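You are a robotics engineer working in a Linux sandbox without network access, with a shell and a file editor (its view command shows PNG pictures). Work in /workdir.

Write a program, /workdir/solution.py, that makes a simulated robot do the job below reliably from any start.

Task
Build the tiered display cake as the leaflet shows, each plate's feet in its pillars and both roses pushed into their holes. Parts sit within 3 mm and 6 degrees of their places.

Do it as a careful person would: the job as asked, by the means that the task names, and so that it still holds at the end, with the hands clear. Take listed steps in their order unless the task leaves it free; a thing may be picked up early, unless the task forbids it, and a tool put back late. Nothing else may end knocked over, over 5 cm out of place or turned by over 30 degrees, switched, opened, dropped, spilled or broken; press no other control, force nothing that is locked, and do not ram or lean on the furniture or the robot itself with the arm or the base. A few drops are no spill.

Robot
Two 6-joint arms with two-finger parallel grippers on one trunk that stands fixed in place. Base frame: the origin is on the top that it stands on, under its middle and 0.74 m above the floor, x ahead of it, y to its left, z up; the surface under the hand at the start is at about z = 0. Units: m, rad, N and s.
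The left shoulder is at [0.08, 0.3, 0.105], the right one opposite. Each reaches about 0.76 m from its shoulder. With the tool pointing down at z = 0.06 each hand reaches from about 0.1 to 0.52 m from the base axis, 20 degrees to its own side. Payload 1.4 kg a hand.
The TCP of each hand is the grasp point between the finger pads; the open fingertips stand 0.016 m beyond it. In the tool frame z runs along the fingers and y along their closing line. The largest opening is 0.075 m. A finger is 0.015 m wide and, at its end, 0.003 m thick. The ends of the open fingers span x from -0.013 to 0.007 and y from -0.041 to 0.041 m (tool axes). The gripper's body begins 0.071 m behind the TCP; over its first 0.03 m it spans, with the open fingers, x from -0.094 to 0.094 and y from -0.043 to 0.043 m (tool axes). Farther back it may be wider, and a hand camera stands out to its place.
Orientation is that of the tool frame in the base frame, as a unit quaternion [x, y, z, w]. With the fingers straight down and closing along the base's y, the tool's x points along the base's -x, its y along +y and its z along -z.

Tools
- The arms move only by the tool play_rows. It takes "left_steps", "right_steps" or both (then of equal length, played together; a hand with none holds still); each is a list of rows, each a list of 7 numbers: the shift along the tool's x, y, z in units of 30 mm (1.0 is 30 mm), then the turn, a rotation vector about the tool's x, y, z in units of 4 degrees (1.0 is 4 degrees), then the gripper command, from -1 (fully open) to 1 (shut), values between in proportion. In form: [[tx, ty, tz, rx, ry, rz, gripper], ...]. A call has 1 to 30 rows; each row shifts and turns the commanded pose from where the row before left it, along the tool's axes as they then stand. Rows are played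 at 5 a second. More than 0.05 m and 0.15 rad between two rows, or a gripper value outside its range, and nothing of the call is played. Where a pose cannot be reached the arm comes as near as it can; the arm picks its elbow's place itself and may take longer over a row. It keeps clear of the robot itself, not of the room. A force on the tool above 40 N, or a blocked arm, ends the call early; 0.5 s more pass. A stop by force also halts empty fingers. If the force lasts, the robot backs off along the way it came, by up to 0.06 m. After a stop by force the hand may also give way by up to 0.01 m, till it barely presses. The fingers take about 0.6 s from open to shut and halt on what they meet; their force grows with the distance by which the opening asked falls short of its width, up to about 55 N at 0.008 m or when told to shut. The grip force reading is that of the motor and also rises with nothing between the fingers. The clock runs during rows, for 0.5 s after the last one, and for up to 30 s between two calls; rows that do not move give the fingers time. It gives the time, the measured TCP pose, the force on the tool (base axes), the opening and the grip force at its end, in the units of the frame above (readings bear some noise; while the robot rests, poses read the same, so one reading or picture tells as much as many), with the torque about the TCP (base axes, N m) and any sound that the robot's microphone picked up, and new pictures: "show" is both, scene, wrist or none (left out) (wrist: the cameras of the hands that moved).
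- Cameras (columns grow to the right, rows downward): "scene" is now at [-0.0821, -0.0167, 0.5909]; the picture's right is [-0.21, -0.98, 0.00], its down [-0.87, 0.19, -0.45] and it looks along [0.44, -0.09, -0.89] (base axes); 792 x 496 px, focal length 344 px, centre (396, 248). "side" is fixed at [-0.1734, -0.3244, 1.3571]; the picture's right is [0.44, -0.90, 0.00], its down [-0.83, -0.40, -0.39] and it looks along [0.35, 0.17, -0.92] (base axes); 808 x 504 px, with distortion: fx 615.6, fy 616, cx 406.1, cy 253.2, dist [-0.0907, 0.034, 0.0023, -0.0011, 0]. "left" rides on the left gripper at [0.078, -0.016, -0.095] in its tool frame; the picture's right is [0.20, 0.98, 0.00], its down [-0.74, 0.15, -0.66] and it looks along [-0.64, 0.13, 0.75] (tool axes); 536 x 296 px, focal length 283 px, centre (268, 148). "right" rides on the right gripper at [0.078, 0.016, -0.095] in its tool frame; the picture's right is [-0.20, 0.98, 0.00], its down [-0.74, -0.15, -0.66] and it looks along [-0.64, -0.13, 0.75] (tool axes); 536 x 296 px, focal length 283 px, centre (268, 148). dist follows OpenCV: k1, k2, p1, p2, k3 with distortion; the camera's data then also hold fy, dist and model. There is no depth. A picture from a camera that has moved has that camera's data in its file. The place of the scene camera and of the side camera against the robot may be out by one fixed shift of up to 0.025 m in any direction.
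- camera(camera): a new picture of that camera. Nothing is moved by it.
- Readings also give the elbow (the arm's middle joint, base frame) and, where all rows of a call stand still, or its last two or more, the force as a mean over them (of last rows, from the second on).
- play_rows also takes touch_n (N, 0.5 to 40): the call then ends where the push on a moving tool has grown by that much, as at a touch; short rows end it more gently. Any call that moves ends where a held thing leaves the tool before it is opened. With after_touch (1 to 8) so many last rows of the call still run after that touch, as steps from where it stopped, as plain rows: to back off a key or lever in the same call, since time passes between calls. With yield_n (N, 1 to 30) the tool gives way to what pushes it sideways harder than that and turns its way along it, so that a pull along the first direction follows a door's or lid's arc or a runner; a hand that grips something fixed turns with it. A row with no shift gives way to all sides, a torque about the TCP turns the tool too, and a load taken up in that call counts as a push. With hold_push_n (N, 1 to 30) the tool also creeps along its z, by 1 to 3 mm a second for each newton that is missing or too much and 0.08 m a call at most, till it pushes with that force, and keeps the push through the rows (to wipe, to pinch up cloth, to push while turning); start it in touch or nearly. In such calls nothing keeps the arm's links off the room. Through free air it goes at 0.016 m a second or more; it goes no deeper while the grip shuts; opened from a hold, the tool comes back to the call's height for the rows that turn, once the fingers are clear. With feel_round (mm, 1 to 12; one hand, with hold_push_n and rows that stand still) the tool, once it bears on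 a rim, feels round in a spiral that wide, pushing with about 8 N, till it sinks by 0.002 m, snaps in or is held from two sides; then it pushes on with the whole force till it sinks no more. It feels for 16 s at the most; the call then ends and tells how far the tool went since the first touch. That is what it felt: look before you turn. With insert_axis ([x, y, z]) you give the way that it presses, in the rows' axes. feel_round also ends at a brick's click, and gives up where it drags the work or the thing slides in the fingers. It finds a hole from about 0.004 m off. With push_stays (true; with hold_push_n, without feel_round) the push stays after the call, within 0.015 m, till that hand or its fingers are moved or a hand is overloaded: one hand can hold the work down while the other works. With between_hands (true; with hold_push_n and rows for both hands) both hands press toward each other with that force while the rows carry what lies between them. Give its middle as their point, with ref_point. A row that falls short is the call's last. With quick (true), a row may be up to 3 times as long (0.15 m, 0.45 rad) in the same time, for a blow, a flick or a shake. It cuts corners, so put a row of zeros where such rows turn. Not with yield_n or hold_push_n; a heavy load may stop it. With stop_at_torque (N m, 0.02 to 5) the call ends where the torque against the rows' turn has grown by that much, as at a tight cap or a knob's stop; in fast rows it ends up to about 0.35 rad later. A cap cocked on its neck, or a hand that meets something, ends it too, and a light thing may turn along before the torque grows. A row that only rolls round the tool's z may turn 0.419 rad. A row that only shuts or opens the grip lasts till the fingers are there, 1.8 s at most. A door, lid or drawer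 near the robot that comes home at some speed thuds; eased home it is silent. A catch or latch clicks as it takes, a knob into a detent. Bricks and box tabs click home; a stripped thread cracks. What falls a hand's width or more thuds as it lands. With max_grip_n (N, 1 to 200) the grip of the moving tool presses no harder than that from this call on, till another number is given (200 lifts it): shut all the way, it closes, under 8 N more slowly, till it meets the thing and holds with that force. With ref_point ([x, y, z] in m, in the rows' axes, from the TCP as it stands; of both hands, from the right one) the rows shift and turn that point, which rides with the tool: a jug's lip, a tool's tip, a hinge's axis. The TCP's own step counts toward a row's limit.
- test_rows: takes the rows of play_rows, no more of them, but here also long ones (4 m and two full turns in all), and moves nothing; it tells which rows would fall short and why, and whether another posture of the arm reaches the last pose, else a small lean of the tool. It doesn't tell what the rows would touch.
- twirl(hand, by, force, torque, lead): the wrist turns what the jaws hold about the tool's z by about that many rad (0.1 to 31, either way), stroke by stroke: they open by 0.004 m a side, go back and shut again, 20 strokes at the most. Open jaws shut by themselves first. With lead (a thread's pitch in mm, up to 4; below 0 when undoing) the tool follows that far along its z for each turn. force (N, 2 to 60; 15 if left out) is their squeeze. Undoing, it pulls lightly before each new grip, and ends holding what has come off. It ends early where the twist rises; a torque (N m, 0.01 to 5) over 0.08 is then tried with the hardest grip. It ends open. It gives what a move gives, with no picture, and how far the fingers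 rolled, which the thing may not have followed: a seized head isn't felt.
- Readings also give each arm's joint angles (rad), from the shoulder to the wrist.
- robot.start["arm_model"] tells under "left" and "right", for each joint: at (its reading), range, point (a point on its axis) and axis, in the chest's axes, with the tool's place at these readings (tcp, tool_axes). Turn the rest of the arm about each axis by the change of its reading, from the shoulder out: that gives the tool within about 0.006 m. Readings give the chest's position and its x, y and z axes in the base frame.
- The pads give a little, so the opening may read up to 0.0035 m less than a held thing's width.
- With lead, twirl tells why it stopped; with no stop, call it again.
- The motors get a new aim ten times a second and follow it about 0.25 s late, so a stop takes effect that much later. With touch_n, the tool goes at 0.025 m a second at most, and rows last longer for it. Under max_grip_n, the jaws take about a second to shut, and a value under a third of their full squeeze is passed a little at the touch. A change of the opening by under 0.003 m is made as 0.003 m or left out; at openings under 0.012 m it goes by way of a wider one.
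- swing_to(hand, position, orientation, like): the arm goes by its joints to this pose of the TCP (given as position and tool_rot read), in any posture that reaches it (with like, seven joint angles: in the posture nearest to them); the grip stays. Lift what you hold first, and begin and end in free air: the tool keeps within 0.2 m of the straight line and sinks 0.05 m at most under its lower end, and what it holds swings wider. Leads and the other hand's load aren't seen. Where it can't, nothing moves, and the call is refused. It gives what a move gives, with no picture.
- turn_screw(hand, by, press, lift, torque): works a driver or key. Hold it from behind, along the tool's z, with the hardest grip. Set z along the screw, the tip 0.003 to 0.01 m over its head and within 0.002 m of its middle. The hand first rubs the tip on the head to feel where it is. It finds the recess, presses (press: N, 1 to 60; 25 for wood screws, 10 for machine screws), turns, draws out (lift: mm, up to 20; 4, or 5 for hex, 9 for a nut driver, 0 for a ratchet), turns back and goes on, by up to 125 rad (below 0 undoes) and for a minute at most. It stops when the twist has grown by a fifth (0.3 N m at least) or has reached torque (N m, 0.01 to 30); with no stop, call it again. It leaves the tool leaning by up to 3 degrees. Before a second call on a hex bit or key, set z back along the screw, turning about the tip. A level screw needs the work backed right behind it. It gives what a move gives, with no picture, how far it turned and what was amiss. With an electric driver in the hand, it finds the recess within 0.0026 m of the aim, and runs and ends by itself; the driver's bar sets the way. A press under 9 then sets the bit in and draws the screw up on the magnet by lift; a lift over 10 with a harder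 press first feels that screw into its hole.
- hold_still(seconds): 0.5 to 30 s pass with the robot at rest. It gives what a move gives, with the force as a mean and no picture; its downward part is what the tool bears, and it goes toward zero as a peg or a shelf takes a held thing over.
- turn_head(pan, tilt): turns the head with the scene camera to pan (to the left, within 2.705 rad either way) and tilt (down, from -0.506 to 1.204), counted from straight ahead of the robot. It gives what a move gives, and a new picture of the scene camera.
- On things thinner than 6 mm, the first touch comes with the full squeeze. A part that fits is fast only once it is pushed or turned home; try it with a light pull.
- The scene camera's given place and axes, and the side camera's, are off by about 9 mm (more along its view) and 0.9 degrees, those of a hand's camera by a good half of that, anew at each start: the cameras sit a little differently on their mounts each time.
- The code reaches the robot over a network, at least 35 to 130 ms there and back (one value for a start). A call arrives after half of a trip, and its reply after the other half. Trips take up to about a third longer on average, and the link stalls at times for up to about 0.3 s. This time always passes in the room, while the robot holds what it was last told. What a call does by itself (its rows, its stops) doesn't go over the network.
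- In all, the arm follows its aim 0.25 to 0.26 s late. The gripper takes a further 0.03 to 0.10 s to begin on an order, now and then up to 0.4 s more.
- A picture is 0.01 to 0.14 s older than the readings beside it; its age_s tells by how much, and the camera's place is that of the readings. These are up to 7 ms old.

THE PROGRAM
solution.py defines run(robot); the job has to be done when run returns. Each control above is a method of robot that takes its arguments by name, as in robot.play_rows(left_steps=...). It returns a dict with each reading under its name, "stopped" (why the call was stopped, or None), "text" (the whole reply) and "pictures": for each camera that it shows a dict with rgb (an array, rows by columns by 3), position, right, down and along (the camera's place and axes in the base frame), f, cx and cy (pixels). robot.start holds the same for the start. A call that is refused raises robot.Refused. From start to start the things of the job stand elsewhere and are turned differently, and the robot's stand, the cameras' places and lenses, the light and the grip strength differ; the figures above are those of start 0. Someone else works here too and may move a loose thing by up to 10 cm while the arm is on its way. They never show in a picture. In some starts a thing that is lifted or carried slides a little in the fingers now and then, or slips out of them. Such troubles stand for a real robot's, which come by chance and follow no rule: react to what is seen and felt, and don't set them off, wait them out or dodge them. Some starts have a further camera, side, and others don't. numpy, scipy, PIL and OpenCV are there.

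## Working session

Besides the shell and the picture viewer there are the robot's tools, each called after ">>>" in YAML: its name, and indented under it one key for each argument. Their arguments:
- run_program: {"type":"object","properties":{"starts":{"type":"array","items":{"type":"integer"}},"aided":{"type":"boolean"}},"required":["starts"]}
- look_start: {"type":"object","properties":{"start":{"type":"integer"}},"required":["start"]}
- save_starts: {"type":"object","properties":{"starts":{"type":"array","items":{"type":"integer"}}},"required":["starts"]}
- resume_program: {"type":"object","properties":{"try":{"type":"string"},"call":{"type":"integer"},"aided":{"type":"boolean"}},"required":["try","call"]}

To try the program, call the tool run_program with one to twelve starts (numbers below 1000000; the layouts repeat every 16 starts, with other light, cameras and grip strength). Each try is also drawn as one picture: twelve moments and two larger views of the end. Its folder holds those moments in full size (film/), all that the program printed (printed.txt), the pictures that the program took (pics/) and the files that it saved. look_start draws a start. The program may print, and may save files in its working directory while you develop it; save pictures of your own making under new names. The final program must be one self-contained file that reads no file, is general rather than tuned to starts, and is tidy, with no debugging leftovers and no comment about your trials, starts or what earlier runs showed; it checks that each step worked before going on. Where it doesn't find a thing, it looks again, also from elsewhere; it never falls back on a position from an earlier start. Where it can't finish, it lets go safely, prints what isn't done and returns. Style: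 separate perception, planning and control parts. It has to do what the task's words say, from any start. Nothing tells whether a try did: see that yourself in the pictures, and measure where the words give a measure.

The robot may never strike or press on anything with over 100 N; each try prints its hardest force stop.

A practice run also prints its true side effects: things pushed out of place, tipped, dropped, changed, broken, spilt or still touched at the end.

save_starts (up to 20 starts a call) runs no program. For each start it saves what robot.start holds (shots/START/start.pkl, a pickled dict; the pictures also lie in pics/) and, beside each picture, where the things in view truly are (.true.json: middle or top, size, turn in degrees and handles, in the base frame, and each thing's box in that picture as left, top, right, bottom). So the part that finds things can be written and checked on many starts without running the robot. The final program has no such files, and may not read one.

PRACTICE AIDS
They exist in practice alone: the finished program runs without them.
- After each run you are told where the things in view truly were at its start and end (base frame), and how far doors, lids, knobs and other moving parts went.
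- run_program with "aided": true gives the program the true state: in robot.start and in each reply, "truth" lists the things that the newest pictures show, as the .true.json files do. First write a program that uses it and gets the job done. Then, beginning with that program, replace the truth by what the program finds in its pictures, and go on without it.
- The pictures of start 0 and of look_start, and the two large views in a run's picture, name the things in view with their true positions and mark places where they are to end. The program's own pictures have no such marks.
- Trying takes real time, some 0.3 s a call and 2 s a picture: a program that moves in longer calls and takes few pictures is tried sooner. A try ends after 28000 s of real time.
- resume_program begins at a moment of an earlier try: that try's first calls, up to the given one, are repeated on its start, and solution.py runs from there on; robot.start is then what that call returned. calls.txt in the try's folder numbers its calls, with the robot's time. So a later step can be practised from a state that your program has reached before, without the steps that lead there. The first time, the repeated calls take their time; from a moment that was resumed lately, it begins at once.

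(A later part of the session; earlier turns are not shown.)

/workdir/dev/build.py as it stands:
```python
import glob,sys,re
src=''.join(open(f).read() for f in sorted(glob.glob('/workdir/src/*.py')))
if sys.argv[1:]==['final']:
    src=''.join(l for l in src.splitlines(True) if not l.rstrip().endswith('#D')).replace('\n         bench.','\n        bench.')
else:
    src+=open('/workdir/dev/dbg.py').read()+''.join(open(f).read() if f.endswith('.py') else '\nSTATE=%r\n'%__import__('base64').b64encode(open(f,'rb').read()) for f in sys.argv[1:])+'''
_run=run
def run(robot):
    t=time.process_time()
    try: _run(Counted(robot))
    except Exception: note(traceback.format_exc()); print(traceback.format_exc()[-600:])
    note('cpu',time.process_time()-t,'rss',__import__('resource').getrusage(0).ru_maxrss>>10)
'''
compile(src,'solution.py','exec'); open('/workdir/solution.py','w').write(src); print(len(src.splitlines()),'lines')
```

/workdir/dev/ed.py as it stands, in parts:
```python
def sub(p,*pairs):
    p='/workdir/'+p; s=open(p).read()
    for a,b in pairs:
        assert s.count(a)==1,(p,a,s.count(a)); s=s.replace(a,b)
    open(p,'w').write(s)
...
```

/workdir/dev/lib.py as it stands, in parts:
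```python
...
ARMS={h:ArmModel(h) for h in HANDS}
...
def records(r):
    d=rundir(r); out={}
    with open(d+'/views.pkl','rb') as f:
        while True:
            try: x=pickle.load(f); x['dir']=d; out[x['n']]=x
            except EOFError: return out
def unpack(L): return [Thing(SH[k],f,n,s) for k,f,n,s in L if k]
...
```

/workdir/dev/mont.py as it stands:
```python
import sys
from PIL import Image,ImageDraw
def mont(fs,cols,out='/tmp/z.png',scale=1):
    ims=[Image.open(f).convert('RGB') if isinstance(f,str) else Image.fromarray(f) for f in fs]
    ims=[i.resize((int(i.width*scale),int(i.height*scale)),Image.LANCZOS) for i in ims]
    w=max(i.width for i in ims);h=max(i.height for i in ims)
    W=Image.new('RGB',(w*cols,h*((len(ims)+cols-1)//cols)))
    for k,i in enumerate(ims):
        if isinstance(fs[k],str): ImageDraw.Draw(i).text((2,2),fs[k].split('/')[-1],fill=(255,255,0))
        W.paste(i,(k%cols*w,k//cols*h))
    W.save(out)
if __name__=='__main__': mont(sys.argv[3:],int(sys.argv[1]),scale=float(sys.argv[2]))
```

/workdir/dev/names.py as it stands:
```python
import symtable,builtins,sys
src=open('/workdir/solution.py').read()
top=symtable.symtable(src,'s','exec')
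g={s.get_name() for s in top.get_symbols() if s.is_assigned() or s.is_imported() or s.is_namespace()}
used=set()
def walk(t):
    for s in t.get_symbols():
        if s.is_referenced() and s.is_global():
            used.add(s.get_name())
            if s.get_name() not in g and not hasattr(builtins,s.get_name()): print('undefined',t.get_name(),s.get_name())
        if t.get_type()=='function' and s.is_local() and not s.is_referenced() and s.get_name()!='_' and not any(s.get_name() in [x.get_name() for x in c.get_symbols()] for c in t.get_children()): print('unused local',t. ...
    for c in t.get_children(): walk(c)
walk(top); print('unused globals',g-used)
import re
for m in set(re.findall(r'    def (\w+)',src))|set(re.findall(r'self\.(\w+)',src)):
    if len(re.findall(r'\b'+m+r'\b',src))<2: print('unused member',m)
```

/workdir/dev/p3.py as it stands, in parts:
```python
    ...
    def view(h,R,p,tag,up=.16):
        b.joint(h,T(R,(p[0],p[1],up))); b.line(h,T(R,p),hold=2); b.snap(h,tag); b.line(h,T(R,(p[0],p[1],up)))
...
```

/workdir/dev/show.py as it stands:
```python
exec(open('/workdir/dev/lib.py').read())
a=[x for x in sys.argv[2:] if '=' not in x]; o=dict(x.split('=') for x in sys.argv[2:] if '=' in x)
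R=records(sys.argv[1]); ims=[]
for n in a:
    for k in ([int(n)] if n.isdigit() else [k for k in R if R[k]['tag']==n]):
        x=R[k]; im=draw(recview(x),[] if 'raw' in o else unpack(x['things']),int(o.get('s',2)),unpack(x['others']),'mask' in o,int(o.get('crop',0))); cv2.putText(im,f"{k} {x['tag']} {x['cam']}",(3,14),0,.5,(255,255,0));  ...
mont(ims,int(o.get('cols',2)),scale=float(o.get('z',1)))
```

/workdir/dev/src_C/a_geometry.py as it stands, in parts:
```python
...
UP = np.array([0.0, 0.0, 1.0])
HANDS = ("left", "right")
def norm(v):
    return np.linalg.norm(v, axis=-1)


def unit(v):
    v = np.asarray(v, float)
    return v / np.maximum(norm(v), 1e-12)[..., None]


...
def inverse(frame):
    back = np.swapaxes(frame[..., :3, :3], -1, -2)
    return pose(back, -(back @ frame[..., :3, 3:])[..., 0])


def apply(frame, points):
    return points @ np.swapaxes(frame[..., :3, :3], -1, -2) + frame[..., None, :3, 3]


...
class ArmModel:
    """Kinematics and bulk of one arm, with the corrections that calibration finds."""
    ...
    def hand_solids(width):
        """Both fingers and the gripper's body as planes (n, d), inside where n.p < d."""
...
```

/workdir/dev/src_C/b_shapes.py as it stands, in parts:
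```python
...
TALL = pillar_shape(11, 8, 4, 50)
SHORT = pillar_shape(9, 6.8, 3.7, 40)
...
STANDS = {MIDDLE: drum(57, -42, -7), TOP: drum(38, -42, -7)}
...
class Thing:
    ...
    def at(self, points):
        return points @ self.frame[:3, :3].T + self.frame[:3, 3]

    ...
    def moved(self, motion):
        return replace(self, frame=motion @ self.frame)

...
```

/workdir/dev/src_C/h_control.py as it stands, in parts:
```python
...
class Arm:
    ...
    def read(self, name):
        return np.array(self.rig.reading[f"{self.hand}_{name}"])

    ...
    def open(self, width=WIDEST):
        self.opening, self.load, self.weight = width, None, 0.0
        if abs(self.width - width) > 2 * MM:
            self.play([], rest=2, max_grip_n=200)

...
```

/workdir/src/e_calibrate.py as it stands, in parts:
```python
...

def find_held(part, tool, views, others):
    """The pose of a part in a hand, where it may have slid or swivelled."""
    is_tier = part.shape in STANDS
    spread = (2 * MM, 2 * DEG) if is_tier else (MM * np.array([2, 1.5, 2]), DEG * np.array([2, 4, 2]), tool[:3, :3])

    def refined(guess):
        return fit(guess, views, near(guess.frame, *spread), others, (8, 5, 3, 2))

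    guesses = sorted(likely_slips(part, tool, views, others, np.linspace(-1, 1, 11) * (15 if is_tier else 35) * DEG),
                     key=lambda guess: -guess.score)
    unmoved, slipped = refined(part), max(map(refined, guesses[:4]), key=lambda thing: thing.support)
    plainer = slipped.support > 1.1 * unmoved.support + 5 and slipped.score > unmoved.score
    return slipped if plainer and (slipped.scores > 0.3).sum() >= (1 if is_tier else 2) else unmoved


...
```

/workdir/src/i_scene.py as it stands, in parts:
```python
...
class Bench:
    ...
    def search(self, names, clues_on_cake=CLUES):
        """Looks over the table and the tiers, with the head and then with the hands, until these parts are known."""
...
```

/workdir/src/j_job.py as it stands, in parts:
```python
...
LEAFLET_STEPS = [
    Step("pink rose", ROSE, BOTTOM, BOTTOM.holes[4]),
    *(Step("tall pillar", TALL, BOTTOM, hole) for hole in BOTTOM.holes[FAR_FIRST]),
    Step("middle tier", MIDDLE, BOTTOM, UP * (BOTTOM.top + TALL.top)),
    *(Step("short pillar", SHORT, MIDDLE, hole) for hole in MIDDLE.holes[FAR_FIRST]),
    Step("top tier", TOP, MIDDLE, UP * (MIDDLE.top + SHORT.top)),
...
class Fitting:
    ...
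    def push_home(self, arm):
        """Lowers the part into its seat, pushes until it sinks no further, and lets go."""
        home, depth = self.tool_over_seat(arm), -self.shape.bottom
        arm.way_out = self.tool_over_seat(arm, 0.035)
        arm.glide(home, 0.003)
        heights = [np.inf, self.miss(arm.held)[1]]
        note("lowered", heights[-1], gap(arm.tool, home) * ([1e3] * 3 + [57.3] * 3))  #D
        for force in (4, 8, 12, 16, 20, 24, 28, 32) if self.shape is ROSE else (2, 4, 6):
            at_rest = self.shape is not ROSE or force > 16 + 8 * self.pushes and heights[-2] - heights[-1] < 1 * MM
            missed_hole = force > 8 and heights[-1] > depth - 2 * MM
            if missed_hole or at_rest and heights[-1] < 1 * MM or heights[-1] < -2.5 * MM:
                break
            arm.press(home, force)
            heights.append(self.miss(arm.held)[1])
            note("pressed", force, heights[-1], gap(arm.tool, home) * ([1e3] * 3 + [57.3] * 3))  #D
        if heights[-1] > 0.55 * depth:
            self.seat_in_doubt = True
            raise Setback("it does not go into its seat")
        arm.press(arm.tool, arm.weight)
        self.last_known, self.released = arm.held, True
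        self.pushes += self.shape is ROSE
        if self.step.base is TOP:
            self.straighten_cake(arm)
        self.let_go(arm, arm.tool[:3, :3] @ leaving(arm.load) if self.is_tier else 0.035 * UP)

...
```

```bash
cd /workdir && sed -n 112,140p runs/048_start82/log.txt | cut -c1-260; grep -n "^TALL\|^SHORT\|^ROSE\|def pillar" -A3 src/b_shapes.py | head -40; cat runs/04[04489]*/log.txt | awk '/checkpoint/{name=$4 $5} /pressed/{last=$4; f=$3} /check </{if(last!=""){print name,f,last*1000; last=""}}' | grep pillar | sort -k3 -n | awk '{a[NR]=$0} END{print NR; for(i=1;i<=5;i++)print a[i]; print a[int(NR/2)]; for(i=NR-15;i<=NR;i++)print a[i]}'
```

```text
c209 pick left 22.2 0.033 [-0.2301 -0.735  -0.6378] [ 0.766   0.     -0.6428 -0.0196 -0.      0.0213] 
c212 anchoring right [ 0.8  0.4  0.1 -0.  -1.1  0.5] 0 
c216 hover <tall pillar [0.1346 0.3184 0.0292] tilt 0.6 az 148 s 0.50> 0.413 TRUE tall pillar [0.134, 0.32, 0.032] tilt 0 yaw 35.0  #73
c220 closing [-0.4299  0.597  -0.3265 -0.1438 -0.4359  0.1108] 
c221 gripped 0.0162 
c222 onward left 5.81 False [ 0.7528 -0.1196 -0.6473] [ 0.2714 -0.1869  0.0927] 
c226 anchor 0.877 [-0.3562 -0.2811 -0.4603 -0.1169  0.1072  0.0525] 
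c226 anchor 0.83 [-0.224  -0.0184 -0.1797 -0.0303  0.0478  0.    ] 
c226 held <tall pillar [ 0.2733 -0.1863  0.1168] tilt 0.3 az 3 s 0.54> [-0.37   -0.0048 -0.5881  0.0118  0.0663 -0.0001] TRUE tall pillar [0.273, -0.186, 0.119] tilt 0 yaw 135.0 [0.59 0.31]  #74 #75
c234 anchor 0.854 [ 0.1396 -0.2087 -0.3746  0.1345  0.1168  0.    ] 
c234 anchor 0.878 [-0.5172 -0.515  -0.588  -0.1686  0.0559  0.0521] 
c234 held <tall pillar [ 0.2834 -0.1892  0.101 ] tilt 18.9 az 168 s 0.69> [ 15.4999  -3.3989   1.6709  -4.1452 -18.1478  -0.3708] TRUE tall pillar [0.273, -0.186, 0.103] tilt 1 yaw 135.0 [0.39 0.78]  #76 #77
c236 anchor 0.767 [-0.5377 -0.517  -0.6161 -0.1654  0.0026 -0.0567] 
c236 anchor 0.85 [ 0.1281 -0.1986 -0.3598  0.1424  0.1149  0.    ] 
c236 held <tall pillar [ 0.2836 -0.1894  0.1008] tilt 18.9 az 167 s 0.71> [ 0.1793 -0.2564 -0.2087 -0.166   0.0557 -0.0588] TRUE tall pillar [0.273, -0.186, 0.103] tilt 1 yaw 135.0 [0.82 0.38]  #78 #79
c236 aimed 20.6 18.9 
c242 anchor 0.7 [ 0.0346 -0.8494 -0.1171 -0.0263 -0.1317 -0.0001] 
c242 anchor 0.847 [-0.4676  0.1175 -0.3238 -0.102   0.1706  0.0539] 
c242 held <tall pillar [ 0.2724 -0.1874  0.1008] tilt 1.2 az -21 s 0.78> [-1.3913 -0.043  -0.6156  0.4229  0.8506  0.0128] TRUE tall pillar [0.264, -0.185, 0.107] tilt 19 yaw 134.0 [ nan 0.78]  #80 #81
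c242 aimed 1.66 1.16 
c249 anchor 0.725 [-0.017  -0.7484 -0.2462  0.0084 -0.0684 -0.    ] 
c249 anchor 0.846 [ 0.0423  0.0464 -0.0259 -0.0484  0.1053  0.036 ] 
c249 held <tall pillar [ 0.2724 -0.1867  0.0983] tilt 1.4 az -34 s 0.78> [-1.3795  0.6615 -0.1561  0.5957  1.2552  0.0225] TRUE tall pillar [0.265, -0.185, 0.104] tilt 17 yaw 135.0 [ nan 0.78]  #82 #83
c249 aimed 1.94 1.37 
c250 lowered 0.00716 [-0.1164  0.2726 -7.087   0.7014  0.4318  0.3413] 
c251 pressed 2 0.00651 [ 0.7097 -0.0615 -6.5142  0.1151 -0.1063  0.1897] 
c252 pressed 4 0.00586 [ 1.1316  0.0435 -5.8772  0.2942 -0.2351  0.37  ] 
c253 pressed 6 0.00476 [ 1.8168  0.1981 -4.8177  0.155  -0.6226  0.3382] 
c258 anchor 0.699 [ 0.177  -0.2283 -0.2543 -0.0458 -0.1216 -0.    ] 
142:def pillar_shape(collar, shaft, peg, height):
143-    return Turned([(0, -13, WHITE), (peg - 1.5, -13, WHITE), (peg, -9, WHITE), (peg, 0, WHITE), (collar, 0, WHITE),
144-                   (collar, 3, WHITE), (shaft, 6, WHITE), (shaft, height - 10, WHITE), (collar, height - 10, WHITE),
145-                   (collar, height - 7.5, WHITE), (collar, height - 4.5, GOLD), (collar, height, WHITE),
--
157:TALL = pillar_shape(11, 8, 4, 50)
158:SHORT = pillar_shape(9, 6.8, 3.7, 40)
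159:ROSE = Turned([(0, -13, WHITE), (1.4, -13, WHITE), (2.8, -9, WHITE), (2.8, 0, WHITE), (10, 0, LEAF), (12, 3, LEAF),
160-               (13.2, 3, PETAL), (15.2, 8, PETAL), (16.5, 17, PETAL),
161-               (12, 21.5, PETAL), (4, 24.5, PETAL), (0, 24.5, PETAL)])
162-BOTTOM = tier_shape(115, 10, 95, 27, 64, [(x, y, 4.7) for x, y in square(36.8)] + [(0, 0, 3.2)])
93
shortpillar 2 -2.28
shortpillar 2 -1.97
tallpillar 4 -1.95
shortpillar 2 -1.15
tallpillar 4 -1.06
tallpillar 2 -0.0857
tallpillar 2 0.339
tallpillar 2 0.363
tallpillar 2 0.419
tallpillar 2 0.423
shortpillar 6 0.43
shortpillar 2 0.451
shortpillar 2 0.467
tallpillar 2 0.552
tallpillar 2 0.656
shortpillar 2 0.68
shortpillar 4 0.756
shortpillar 2 0.806
tallpillar 2 0.888
tallpillar 6 1.14
tallpillar 6 1.62
tallpillar 6 4.76
```

```bash
cd /workdir && python3 dev/show.py 048_start82 74 75 76 77 78 79 80 81 crop=150 s=3 cols=4
```

```text
(no output)
```

View /tmp/z.png

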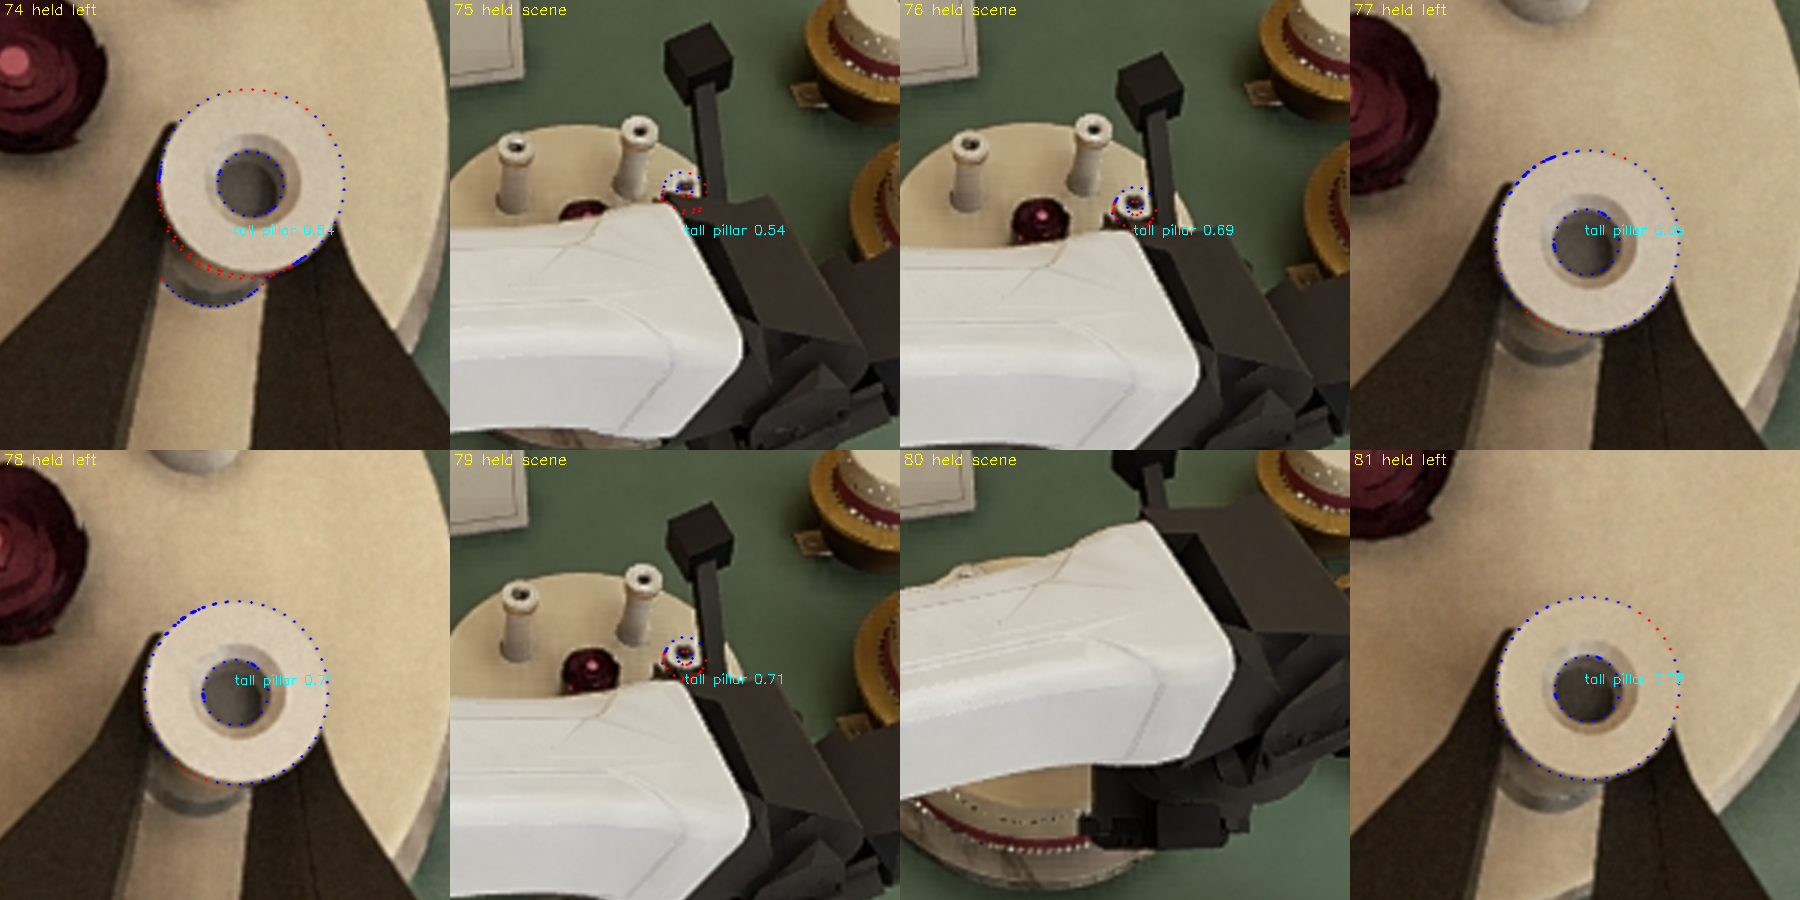

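```bash
cd /workdir && grep -n "def support" -B3 -A10 src/b_shapes.py; sed -n 250,300p runs/048_start83/log.txt | grep -v anchor | cut -c1-250
```

```text
184-    covariance: np.ndarray = None
185-
186-    @property
187:    def support(self):
188-        """How much of the pictures this pose explains, beyond what chance would."""
189-        return sum((marks - 0.15).sum() for marks in self.marks)
190-
191-    @property
192-    def scores(self):
193-        """The score in each view; NaN where little of the thing was in sight."""
194-        return np.array([marks.mean() if len(marks) > 20 else np.nan for marks in self.marks])
195-
196-    @property
197-    def axis(self):
c556 gripped 0.0152 
c558 onward right 0.902 False [ 0.9262 -0.1615 -0.3408] [ 0.2798 -0.1776  0.1805] 
c565 held <short pillar [ 0.2866 -0.181   0.2134] tilt 2.9 az -4 s 0.30> [-0.5436 -1.7252  2.7595  0.1388  2.5142  0.0045] TRUE short pillar [0.285, -0.178, 0.214] tilt 13 yaw -46.0 [0.38 0.26 0.21]  #144 #145 #146
c573 held <short pillar [ 0.2916 -0.178   0.1918] tilt 9.3 az -17 s 0.44> [ 2.1797  1.8606 -0.2456  2.6599  8.9439 -0.0124] TRUE short pillar [0.284, -0.177, 0.193] tilt 10 yaw -46.0 [0.3  0.59]  #147 #148
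c578 held <short pillar [ 0.2915 -0.176   0.193 ] tilt 9.3 az -6 s 0.32> [-0.2049  1.5477  1.2387 -1.8107  0.3798  0.2966] TRUE short pillar [0.284, -0.177, 0.193] tilt 10 yaw -46.0 [0.44 0.23 0.24]  #149 #150 #151
c578 SETBACK the pictures do not show how it lies in the hand  
c579 onward right 1.51 False [ 0.9899 -0.     -0.1418] [ 0.275  -0.1792  0.1759] 
c587 held <short pillar [ 0.2846 -0.1787  0.2122] tilt 3.9 az 163 s 0.30> [-1.461  -0.2995  2.9684 -0.7725 -3.9834  0.0442] TRUE short pillar [0.281, -0.177, 0.212] tilt 1 yaw -35.0 [0.42 0.23 0.27]  #152 #153 #154
c595 held <short pillar [ 0.2862 -0.1783  0.1933] tilt 2.6 az 15 s 0.33> [-2.0962  0.2752 -0.8607 -0.7407  2.9145  0.014 ] TRUE short pillar [0.286, -0.178, 0.193] tilt 4 yaw -34.0 [0.4  0.27]  #155 #156
c595 aimed 2.55 2.58 
c600 held <short pillar [ 0.2962 -0.178   0.1906] tilt 8.1 az -16 s 0.35> [ 6.9539  1.6299 -0.1883  2.2379  7.609  -0.0733] TRUE short pillar [0.287, -0.178, 0.191] tilt 2 yaw -34.0 [0.33 0.38]  #157 #158
c605 held <short pillar [ 0.3159 -0.1767  0.1783] tilt 11.6 az 0 s 0.40> [ 18.7526   0.9711 -12.0587  -2.2278   3.8159   0.4075] TRUE short pillar [0.33, -0.178, 0.176] tilt 0 yaw -20.0 [0.08 0.5  0.48]  #159 #160 #161
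c605 aimed 23.2 11.6 
c605 SETBACK a straight move of the right arm leaves its reach  
c606 onward left 4.01 True [-0.2804 -0.8447 -0.456 ] [0.2061 0.0536 0.1242] 
c613 held <short pillar [0.1891 0.0224 0.1216] tilt 46.1 az -11 s 0.34> [  4.1927 -14.2755  11.4257  12.4472 -10.4481 -14.6085] TRUE short pillar [0.186, 0.021, 0.124] tilt 52 yaw 34.0 [0.43 0.29 0.32]  #162 #163 #164
c613 onward right 0.909 False [ 0.9273 -0.1669 -0.3352] [ 0.2717 -0.1758  0.1793] 
c619 held <short pillar [ 0.2788 -0.1799  0.2118] tilt 13.4 az -14 s 0.44> [-11.3028  -1.2933   2.3321   2.7688  12.8795  -0.2126] TRUE short pillar [0.277, -0.176, 0.212] tilt 12 yaw -45.0 [0.44 0.45 0.42]  #165 #166 #167
c619 onward right 2.23 False [ 0.9785 -0.1734 -0.1119] [ 0.2798 -0.1739  0.1754] 
c627 held <short pillar [ 0.2862 -0.1789  0.2077] tilt 9.0 az -62 s 0.23> [-1.85    2.1654 -2.4829  7.7946  3.8751 -0.2968] TRUE short pillar [0.278, -0.176, 0.212] tilt 1 yaw -45.0 [0.29 0.14 0.19]  #168 #169 #170
c627 SETBACK the pictures do not show how it lies in the hand  
c638 stock [<short pillar [ 0.1203 -0.0816  0.0083] tilt 92.3 az 32 s 0.73>]  #171
c640 located <short pillar [ 0.1203 -0.0816  0.0083] tilt 92.3 az 32 s 0.73> <short pillar [ 0.1204 -0.0814  0.0089] tilt 91.9 az 32 s 0.61> TRUE short pillar [0.12, -0.081, 0.009] tilt 91 yaw -62.0  #172 #173
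c640 pick left 0.133 0.034 [-0.0286 -0.018  -0.9994] [-1.     -0.      0.      0.035   0.      0.0085] 
```

```bash
cd /workdir && python3 dev/show.py 048_start83 144 145 146 147 148 149 150 151 157 158 160 161 crop=150 s=3 cols=4
```

```text
(no output)
```

View /tmp/z.png

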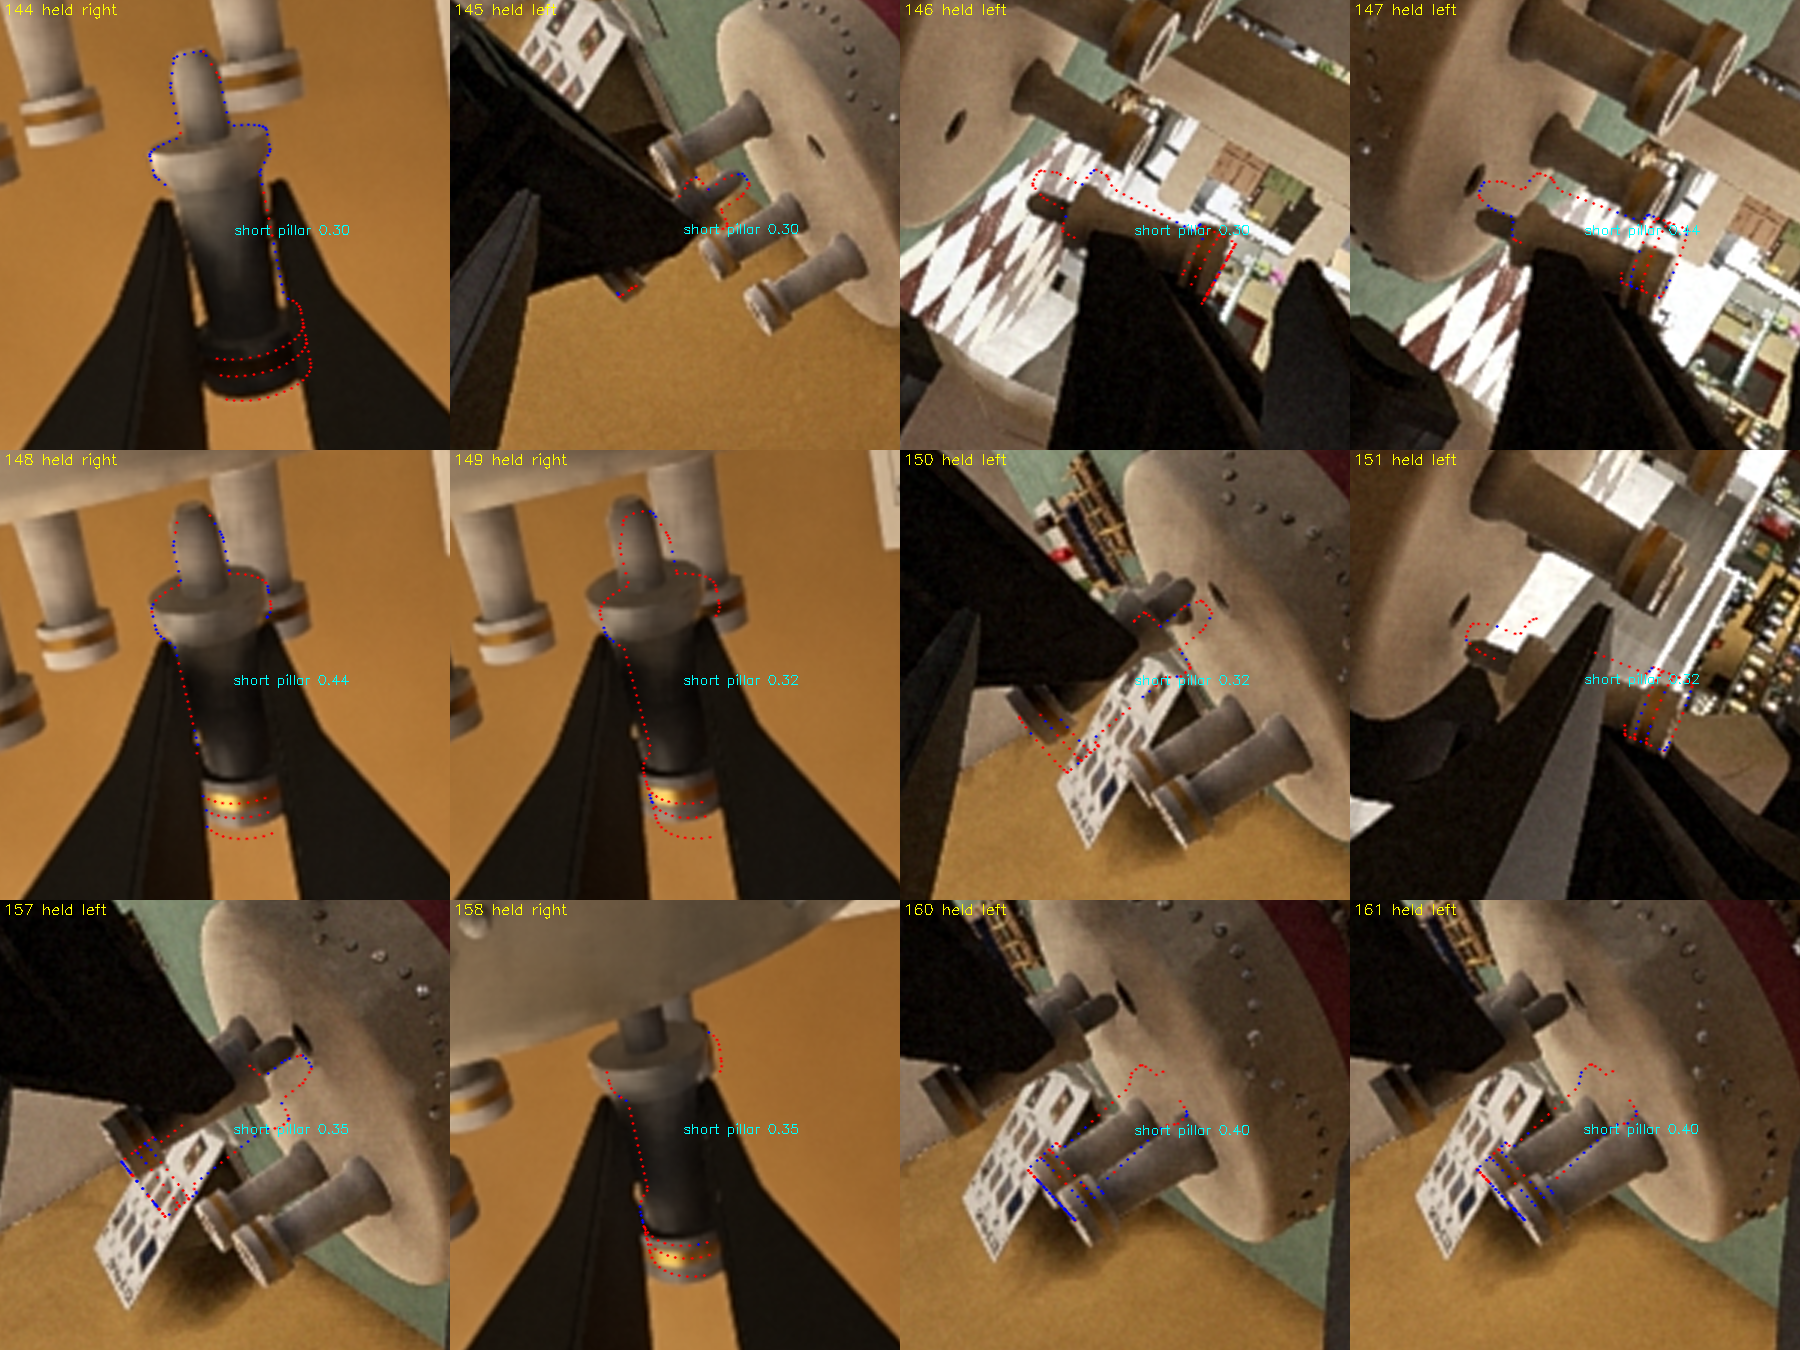

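```bash
cd /workdir && ls runs/*/views.pkl | wc -l; cat > /tmp/slips.py <<'EOF'
exec(open('/workdir/dev/lib.py').read())
import re
M=ARMS
for d in sorted(glob.glob('/workdir/runs/0[34]*/views.pkl')):
    run=d.split('/')[-2]; R=None
    for l in open(d.replace('views.pkl','log.txt')):
        m=re.match(r'(c\d+) held <(.*?) \[(.*?)\] tilt (\S+) .*?> \[(.*?)\] (.*) \[([^\[]*?)\]  (#.*)',l)
        if not m or not m[2]: continue
        g=np.array(m[5].split(),float)
        if norm(g[:3])<4.5 and norm(g[3:])<7: continue
        R=R or records(run)
        X=[R.get(int(n[1:])) for n in m[8].split()]
        if None in X or 'q' not in X[0]: continue
        t=unpack(X[0]['things'])[0]; sc=np.array(m[7].split(),float)
        tool=min((M[h].tool(q) for h,q,w in zip(HANDS,X[0]['q'],X[0]['widths'])),key=lambda T:norm(T[:3,3]-t.centre))
        load=t.moved(inverse(tool)); planes=ArmModel.hand_solids(0.0)[0,1:5]
        ax=load.at(np.linspace(load.shape.bottom,load.shape.top,20)[:,None]*UP); out=(ax@planes[:,:3].T-planes[:,3]).max(1).min()/t.shape.radius
        end=np.array([abs(unit(x['frame'][:3,3]-t.centre)@t.axis) for x in X])
        tr=re.search(r'\[(.*?)\] tilt (\S+)',m[6]); err='-'
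        if tr: err='%.1f mm %.0f deg'%(1e3*norm(np.array(tr[1].split(','),float)-t.centre),abs(float(tr[2])-float(m[4])))
        ok=out<.4 and ((sc>.3)&(end<.85)).any() and not (sc<.15).any()
        print(run,m[1],m[2][:5],'moved %.0f %.0f'%(norm(g[:3]),norm(g[3:])),'out %.1f'%out,sc,end.round(2),'err',err,'' if ok else 'REJECT')
EOF
python3 /tmp/slips.py > /tmp/slips.txt; wc -l /tmp/slips.txt; grep REJECT /tmp/slips.txt; echo; grep -v REJECT /tmp/slips.txt | awk '{for(i=1;i<=NF;i++) if($i=="err" && ($(i+1)>5 || $(i+3)>6)) print}'
```

```text
74
22 /tmp/slips.txt
039_start44 c116 pink  moved 9 3 out -0.4 [0.09 0.25] [0.6 0.9] err 11.9 mm 1 deg REJECT
040_start44 c110 pink  moved 6 2 out -0.6 [0.27 0.21] [0.7 0.9] err - REJECT
040_start49 c482 short moved 22 33 out -0.7 [0.63 0.88] [0.94 1.  ] err - REJECT
040_start60 c100 pink  moved 6 5 out -0.6 [0.15 0.34] [0.73 0.96] err - REJECT
040_start61 c110 pink  moved 9 4 out -0.7 [0.1  0.28] [0.71 0.93] err - REJECT
044_start65 c504 short moved 26 35 out -0.4 [0.74 0.56] [1.   0.96] err - REJECT
048_start82 c234 tall  moved 16 19 out -0.4 [0.39 0.78] [0.93 1.  ] err 11.1 mm 18 deg REJECT
048_start83 c605 short moved 22 4 out 2.5 [0.08 0.5  0.48] [0.51 0.12 0.12] err 14.3 mm 12 deg REJECT
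048_start83 c627 short moved 4 9 out -0.9 [0.29 0.14 0.19] [0.58 0.02 0.03] err 9.7 mm 8 deg REJECT

048_start83 c573 short moved 3 9 out -0.4 [0.3  0.59] [0.23 0.46] err 7.8 mm 1 deg 
048_start83 c600 short moved 7 8 out 0.2 [0.33 0.38] [0.12 0.56] err 9.2 mm 6 deg 
```

```bash
cd /workdir && grep -v REJECT /tmp/slips.txt; grep -A14 -B4 "^c482 held" runs/040_start49/log.txt | grep -v anchor | cut -c1-220;  grep -A14 -B4 "^c504 held" runs/044_start65/log.txt | grep -v anchor| cut -c1-220
```

```text
034_start19 c495 short moved 5 4 out -1.0 [0.47 0.61 0.67] [0.05 0.22 0.2 ] err 2.2 mm 2 deg 
036_start26 c219 tall  moved 5 1 out -1.0 [0.44 0.54] [0.62 0.11] err 1.2 mm 1 deg 
040_start44 c99 pink  moved 4 8 out -0.7 [0.3  0.58 0.49] [0.92 0.6  0.53] err - 
040_start49 c492 short moved 23 31 out -0.7 [0.5  0.72 0.73] [0.9  0.2  0.31] err - 
040_start54 c540 short moved 5 1 out -0.6 [0.27 0.75 0.74] [0.06 0.12 0.3 ] err - 
040_start60 c116 pink  moved 5 6 out -0.8 [0.31 0.68 0.52] [0.62 0.01 0.06] err - 
040_start61 c567 short moved 4 12 out -0.8 [0.47 0.63 0.62] [0.8  0.16 0.36] err - 
044_start65 c510 short moved 25 33 out -0.7 [0.49 0.75] [0.9  0.47] err - 
044_start67 c554 short moved 6 2 out -1.4 [0.43 0.55 0.33] [0.25 0.15 0.13] err - 
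048_start83 c573 short moved 3 9 out -0.4 [0.3  0.59] [0.23 0.46] err 7.8 mm 1 deg 
048_start83 c600 short moved 7 8 out 0.2 [0.33 0.38] [0.12 0.56] err 9.2 mm 6 deg 
048_start83 c613 short moved 19 22 out -0.1 [0.43 0.29 0.32] [0.27 0.35 0.26] err 4.1 mm 6 deg 
048_start83 c619 short moved 12 13 out -0.8 [0.44 0.45 0.42] [0.48 0.02 0.02] err 4.3 mm 1 deg 
c474 held <short pillar [ 0.2904 -0.1729  0.2086] tilt 6.2 az 85 s 0.60> [ 1.0543 -3.0685 -1.5712 -5.9273  0.4592  0.0172] None [0.61 0.57]  #124 #125
c482 held <short pillar [ 0.3046 -0.1719  0.1931] tilt 33.4 az 179 s 0.83> [ 22.0244  -0.4312   3.4324   0.5966 -33.2535  -3.2193] None [0.63 0.88]  #126 #127
c484 held <short pillar [ 0.3051 -0.1719  0.1919] tilt 33.0 az 180 s 0.81> [ 0.4277  0.1769 -1.2623  0.3256  0.3784  0.2423] None [0.88 0.59]  #128 #129
c484 aimed 29.1 33 
c484 SETBACK a straight move of the left arm leaves its reach  
c485 onward right 5.26 True [ 0.2964  0.7253 -0.6213] [0.2924 0.1083 0.1662] 
c492 held <short pillar [0.2943 0.1265 0.1684] tilt 98.8 az -180 s 0.66> [ -0.9673  20.1817  11.3072  -5.7228 -14.3176  27.3646] None [0.5  0.72 0.73]  #130 #131 #132
c492 onward left 6.17 False [ 0.9305  0.0089 -0.3661] [ 0.2827 -0.1724  0.2006] 
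c503 held <short pillar [ 0.2912 -0.1712  0.2089] tilt 2.7 az -36 s 0.63> [ 0.3105  0.1601 -1.191   1.147   2.0957  0.0174] None [0.62 0.68]  #133 #134
c508 held <short pillar [ 0.2902 -0.1713  0.1938] tilt 0.2 az -91 s 0.65> [ 0.1212  0.0521  0.0585  0.5483  0.2966 -0.0016] None [0.62 0.66]  #135 #136
c496 gripped 0.0163 
c497 onward left 1.69 False [ 0.9381  0.0089 -0.3462] [ 0.2818 -0.1716  0.1997] 
c504 held <short pillar [ 0.3082 -0.1734  0.2094] tilt 34.8 az 177 s 0.70> [ 25.4906  -2.6987   1.2426  -1.4918 -35.0802  -0.5595] None [0.74 0.56]  #126 #127
c504 onward right 5.05 True [ 0.6396  0.7582 -0.1265] [0.189  0.0483 0.1186] 
c510 held <short pillar [0.202  0.0671 0.1232] tilt 25.5 az -131 s 0.62> [ 12.1462  19.5459   9.7548  28.3966 -16.6193   3.9723] None [0.49 0.75]  #128 #129
c510 onward left 1.2 False [ 0.9258  0.0157 -0.3776] [ 0.2824 -0.1718  0.2005] 
c521 held <short pillar [ 0.2911 -0.1727  0.2084] tilt 3.1 az -44 s 0.60> [ 0.8386 -0.0663 -1.2789  2.0429  2.2375  0.0073] None [0.59  nan]  #130 #131
c526 held <short pillar [ 0.291  -0.1715  0.1915] tilt 0.3 az 131 s 0.59> [ 1.2457 -0.2458 -0.4356 -0.502  -0.2217  0.002 ] None [0.59 0.58]  #132 #133
c526 aimed 0.87 0.272 
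c527 lowered 0.00291 [-0.6681 -0.8731 -2.8615  0.3684  0.1824 -0.1829] 
c528 pressed 2 -0.00197 [-0.3494  0.1835  1.7414 -0.5925 -1.1458 -0.0055] 
```

```bash
cd /workdir && python3 - <<'EOF'
exec(open('/workdir/dev/ed.py').read())
sub('src/e_calibrate.py',('''def find_held(part, tool, views, others):''','''def is_credible(slipped, tool, views):
    """Whether the views bear out a slip. A small part must be seen from its side, and still be between the fingers."""
    shape, shown = slipped.shape, slipped.scores > 0.3
    if shape in STANDS:
        return shown.any()
    axis = apply(inverse(tool), slipped.at(np.linspace(shape.bottom, shape.top, 20)[:, None] * UP))
    edges = ArmModel.hand_solids(0.0)[0, 1:5]
    pinched = (axis @ edges[:, :3].T - edges[:, 3]).max(1).min() < 0.4 * shape.radius
    from_aside = [abs(unit(view.eye - slipped.centre) @ slipped.axis) < 0.85 for view in views]
    return pinched and shown.sum() >= 2 and shown[from_aside].any()


def find_held(part, tool, views, others):'''),
('''    unmoved, slipped = refined(part), max(map(refined, guesses[:4]), key=lambda thing: thing.support)
    plainer = slipped.support > 1.1 * unmoved.support + 5 and slipped.score > unmoved.score
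    return slipped if plainer and (slipped.scores > 0.3).sum() >= (1 if is_tier else 2) else unmoved
''','''    unmoved, slips = refined(part), [slip for slip in map(refined, guesses[:4]) if is_credible(slip, tool, views)]
    slipped = max(slips, key=lambda slip: slip.support, default=unmoved)
    return slipped if slipped.support > 1.1 * unmoved.support + 5 and slipped.score > unmoved.score else unmoved
'''))
sub('src/j_job.py',('''        if heights[-1] > 0.55 * depth:''','''        if heights[-1] > (0.27 if self.shape in (TALL, SHORT) else 0.55) * depth:'''))
EOF
ls dev/hack_*; cat dev/hack_slip.py 2>/dev/null; python3 dev/build.py runs/048_start74/state_0302.pkl
```

```text
dev/hack_askew.py
dev/hack_drop.py
dev/hack_ghost.py
dev/hack_oracle.py
dev/hack_pitch.py
2517 lines
```

```bash
cd /workdir && cat > dev/hack_nopitch.py <<'EOF'

_rim=rim_holds
def rim_holds(shape): return [h for n,h in enumerate(_rim(shape)) if n%3!=2]
del LEAFLET_STEPS[6:]
EOF
python3 dev/build.py runs/048_start74/state_0302.pkl dev/hack_nopitch.py
```

```text
2521 lines
```

>>> resume_program:
  try: "048_start74"
  call: 302
  aided: true

```text
start 74: the program ran to its end; ended at 801 s after 88 calls; force stops 0; side effects: none; picture: runs/050_start74/film.png
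truly, at the start (base frame, m): middle cake tier middle [0.29, -0.3, 0.063], turned -90.0 degrees; top cake tier middle [0.455, -0.305, 0.06], turned -90.0 degrees; tall pillar middle [0.103, 0.061, 0.032], turned -42.0 degrees; short pillar middle [0.154, 0.433, 0.009], turned 15.0 degrees; tall pillar middle [0.408, 0.108, 0.011], turned -92.0 degrees; short pillar middle [0.203, 0.266, 0.009], turned 4.0 degrees; tall pillar middle [0.247, 0.08, 0.011], turned 126.0 degrees; short pillar middle [0.231, 0.144, 0.009], turned -39.0 degrees; tall pillar middle [0.398, 0.38, 0.032], turned -130.0 degrees; short pillar middle [0.316, 0.41, 0.009], turned -170.0 degrees; pink sugar rose middle [0.42, 0.166, 0.019], turned 85.0 degrees; red sugar rose middle [0.175, 0.161, 0.019], turned 126.0 degrees; leaflet middle [0.561, 0.204, 0.133], turned -89.0 degrees; bottom cake tier middle [0.31, -0.05, 0.032], turned -90.0 degrees
truly, at the end (base frame, m): middle cake tier middle [0.31, -0.049, 0.135], turned -90.0 degrees; top cake tier middle [0.455, -0.305, 0.06], turned -90.0 degrees; tall pillar middle [0.347, -0.086, 0.083], turned -32.0 degrees; short pillar middle [0.154, 0.433, 0.009], turned 15.0 degrees; tall pillar middle [0.347, -0.013, 0.083], turned -78.0 degrees; short pillar middle [0.203, 0.266, 0.009], turned 4.0 degrees; tall pillar middle [0.273, -0.013, 0.083], turned -96.0 degrees; short pillar middle [0.231, 0.144, 0.009], turned -39.0 degrees; tall pillar middle [0.274, -0.086, 0.083], turned 108.0 degrees; short pillar middle [0.316, 0.41, 0.009], turned -170.0 degrees; pink sugar rose middle [0.31, -0.05, 0.07], turned 45.0 degrees; red sugar rose middle [0.175, 0.161, 0.019], turned 126.0 degrees; leaflet middle [0.561, 0.204, 0.133], turned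 -89.0 degrees; bottom cake tier middle [0.31, -0.05, 0.032], turned -90.0 degrees
middle tier: the left arm has no clear way
middle tier: no hand can take it where it lies
middle tier: no hand can take it where it lies
```

```bash
cd /workdir && grep -v anchor runs/050_start74/log.txt | cut -c1-200 | head -30; python3 dev/build.py final && python3 dev/names.py | grep -E "undefined|unused (globals|member)"; awk 'length>120' solution.py; grep -n "note(\|#D\|traceback\|checkpoint\|restore(" solution.py; cp solution.py dev/final_C.py; free -m
```

```text
c302 checkpoint 5 middle tier 
c304 stock []  #1
c304 pick left 21.9 0.026 [ 0.9932 -0.104  -0.0523] [-0.     -0.9986 -0.0523  0.0734  0.001   0.0197] 
c306 SETBACK the left arm has no clear way  
c308 stock []  #2
c308 SETBACK no hand can take it where it lies  
c310 stock []  #3
c310 SETBACK no hand can take it where it lies  
c312 stock []  #4
c314 stock []  #5
c314 pick right 10.9 0.026 [ 0.8654  0.4983 -0.0526] [-0.      0.9986 -0.0523  0.074  -0.002   0.0001] 
c319 hover < [ 0.2889 -0.2986  0.0628] tilt 0.2 az -48 s 0.75> 0.747 TRUE middle cake tier [0.29, -0.3, 0.063] tilt 0 yaw -90.0  #6
c325 closing [-0.3199  0.0899 -0.2979  0.1582  0.2588 -0.0298] 
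c326 gripped 0.0034 
c328 onward left 4.47 True [ 0.3903 -0.9207  0.    ] [ 0.5144 -0.2255  0.1911] 
c335 held < [ 0.4459 -0.2512  0.2101] tilt 0.6 az 134 s 0.67> [ 0.8619  3.3235  1.4848 -0.3176 -0.4255  0.7402] TRUE middle cake tier [0.447, -0.252, 0.209] tilt 0 yaw -75.0 [0.7  0.63]  #7 #8
c343 held < [ 0.4489 -0.2522  0.2093] tilt 1.1 az 159 s 0.36> [ 3.1954 -1.0595 -0.8682  0.0693 -0.5749  0.0054] TRUE middle cake tier [0.447, -0.252, 0.209] tilt 1 yaw -74.0 [0.25 0.48]  #9 #10
c348 closing [ 0.3636 -0.021   0.5916  0.0608 -0.0264  0.1392] 
c349 gripped 0.0037 
c353 onward left 0 False [ 0.1375 -0.9905 -0.    ] [ 0.3819 -0.0387  0.116 ] 
c366 held < [ 0.3102 -0.0498  0.1713] tilt 0.7 az -146 s 0.59> [ 0.0155 -0.0792 -0.1608  0.4222 -0.5113 -0.5197] TRUE middle cake tier [0.31, -0.051, 0.171] tilt 1 yaw -90.0 [0.66 0.53]  #11 #12
c373 held < [ 0.3098 -0.0524  0.1448] tilt 0.2 az -35 s 0.55> [-0.     -2.0678 -0.5091 -0.0413  0.0641 -0.9333] TRUE middle cake tier [0.31, -0.051, 0.145] tilt 0 yaw -90.0 [0.55]  #13
c373 aimed 2.64 0.904 
c380 held < [ 0.3103 -0.0496  0.1465] tilt 0.2 az -177 s 0.53> [-0.0206  0.115   0.0763  0.146   0.0386  0.6649] TRUE middle cake tier [0.31, -0.048, 0.147] tilt 0 yaw -89.0 [0.53]  #14
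c380 aimed 0.5 0.76 
c381 lowered -5.43e-05 [-0.8071 -0.4119  0.1469  0.0032 -0.0732 -0.3677] 
c386 check < [ 0.3103 -0.0501  0.1342] tilt 0.1 az -172 s 0.62> [ 0.5117 -0.275   0.0646] TRUE middle cake tier [0.31, -0.049, 0.135] tilt 0 yaw -90.0 [0.62]  #15
c388 cpu 35 rss 247 
2420 lines
unused globals {'run'}
               total        used        free      shared  buff/cache   available
Mem:            3984         364        3576          13         282        3620
Swap:              0           0           0
```

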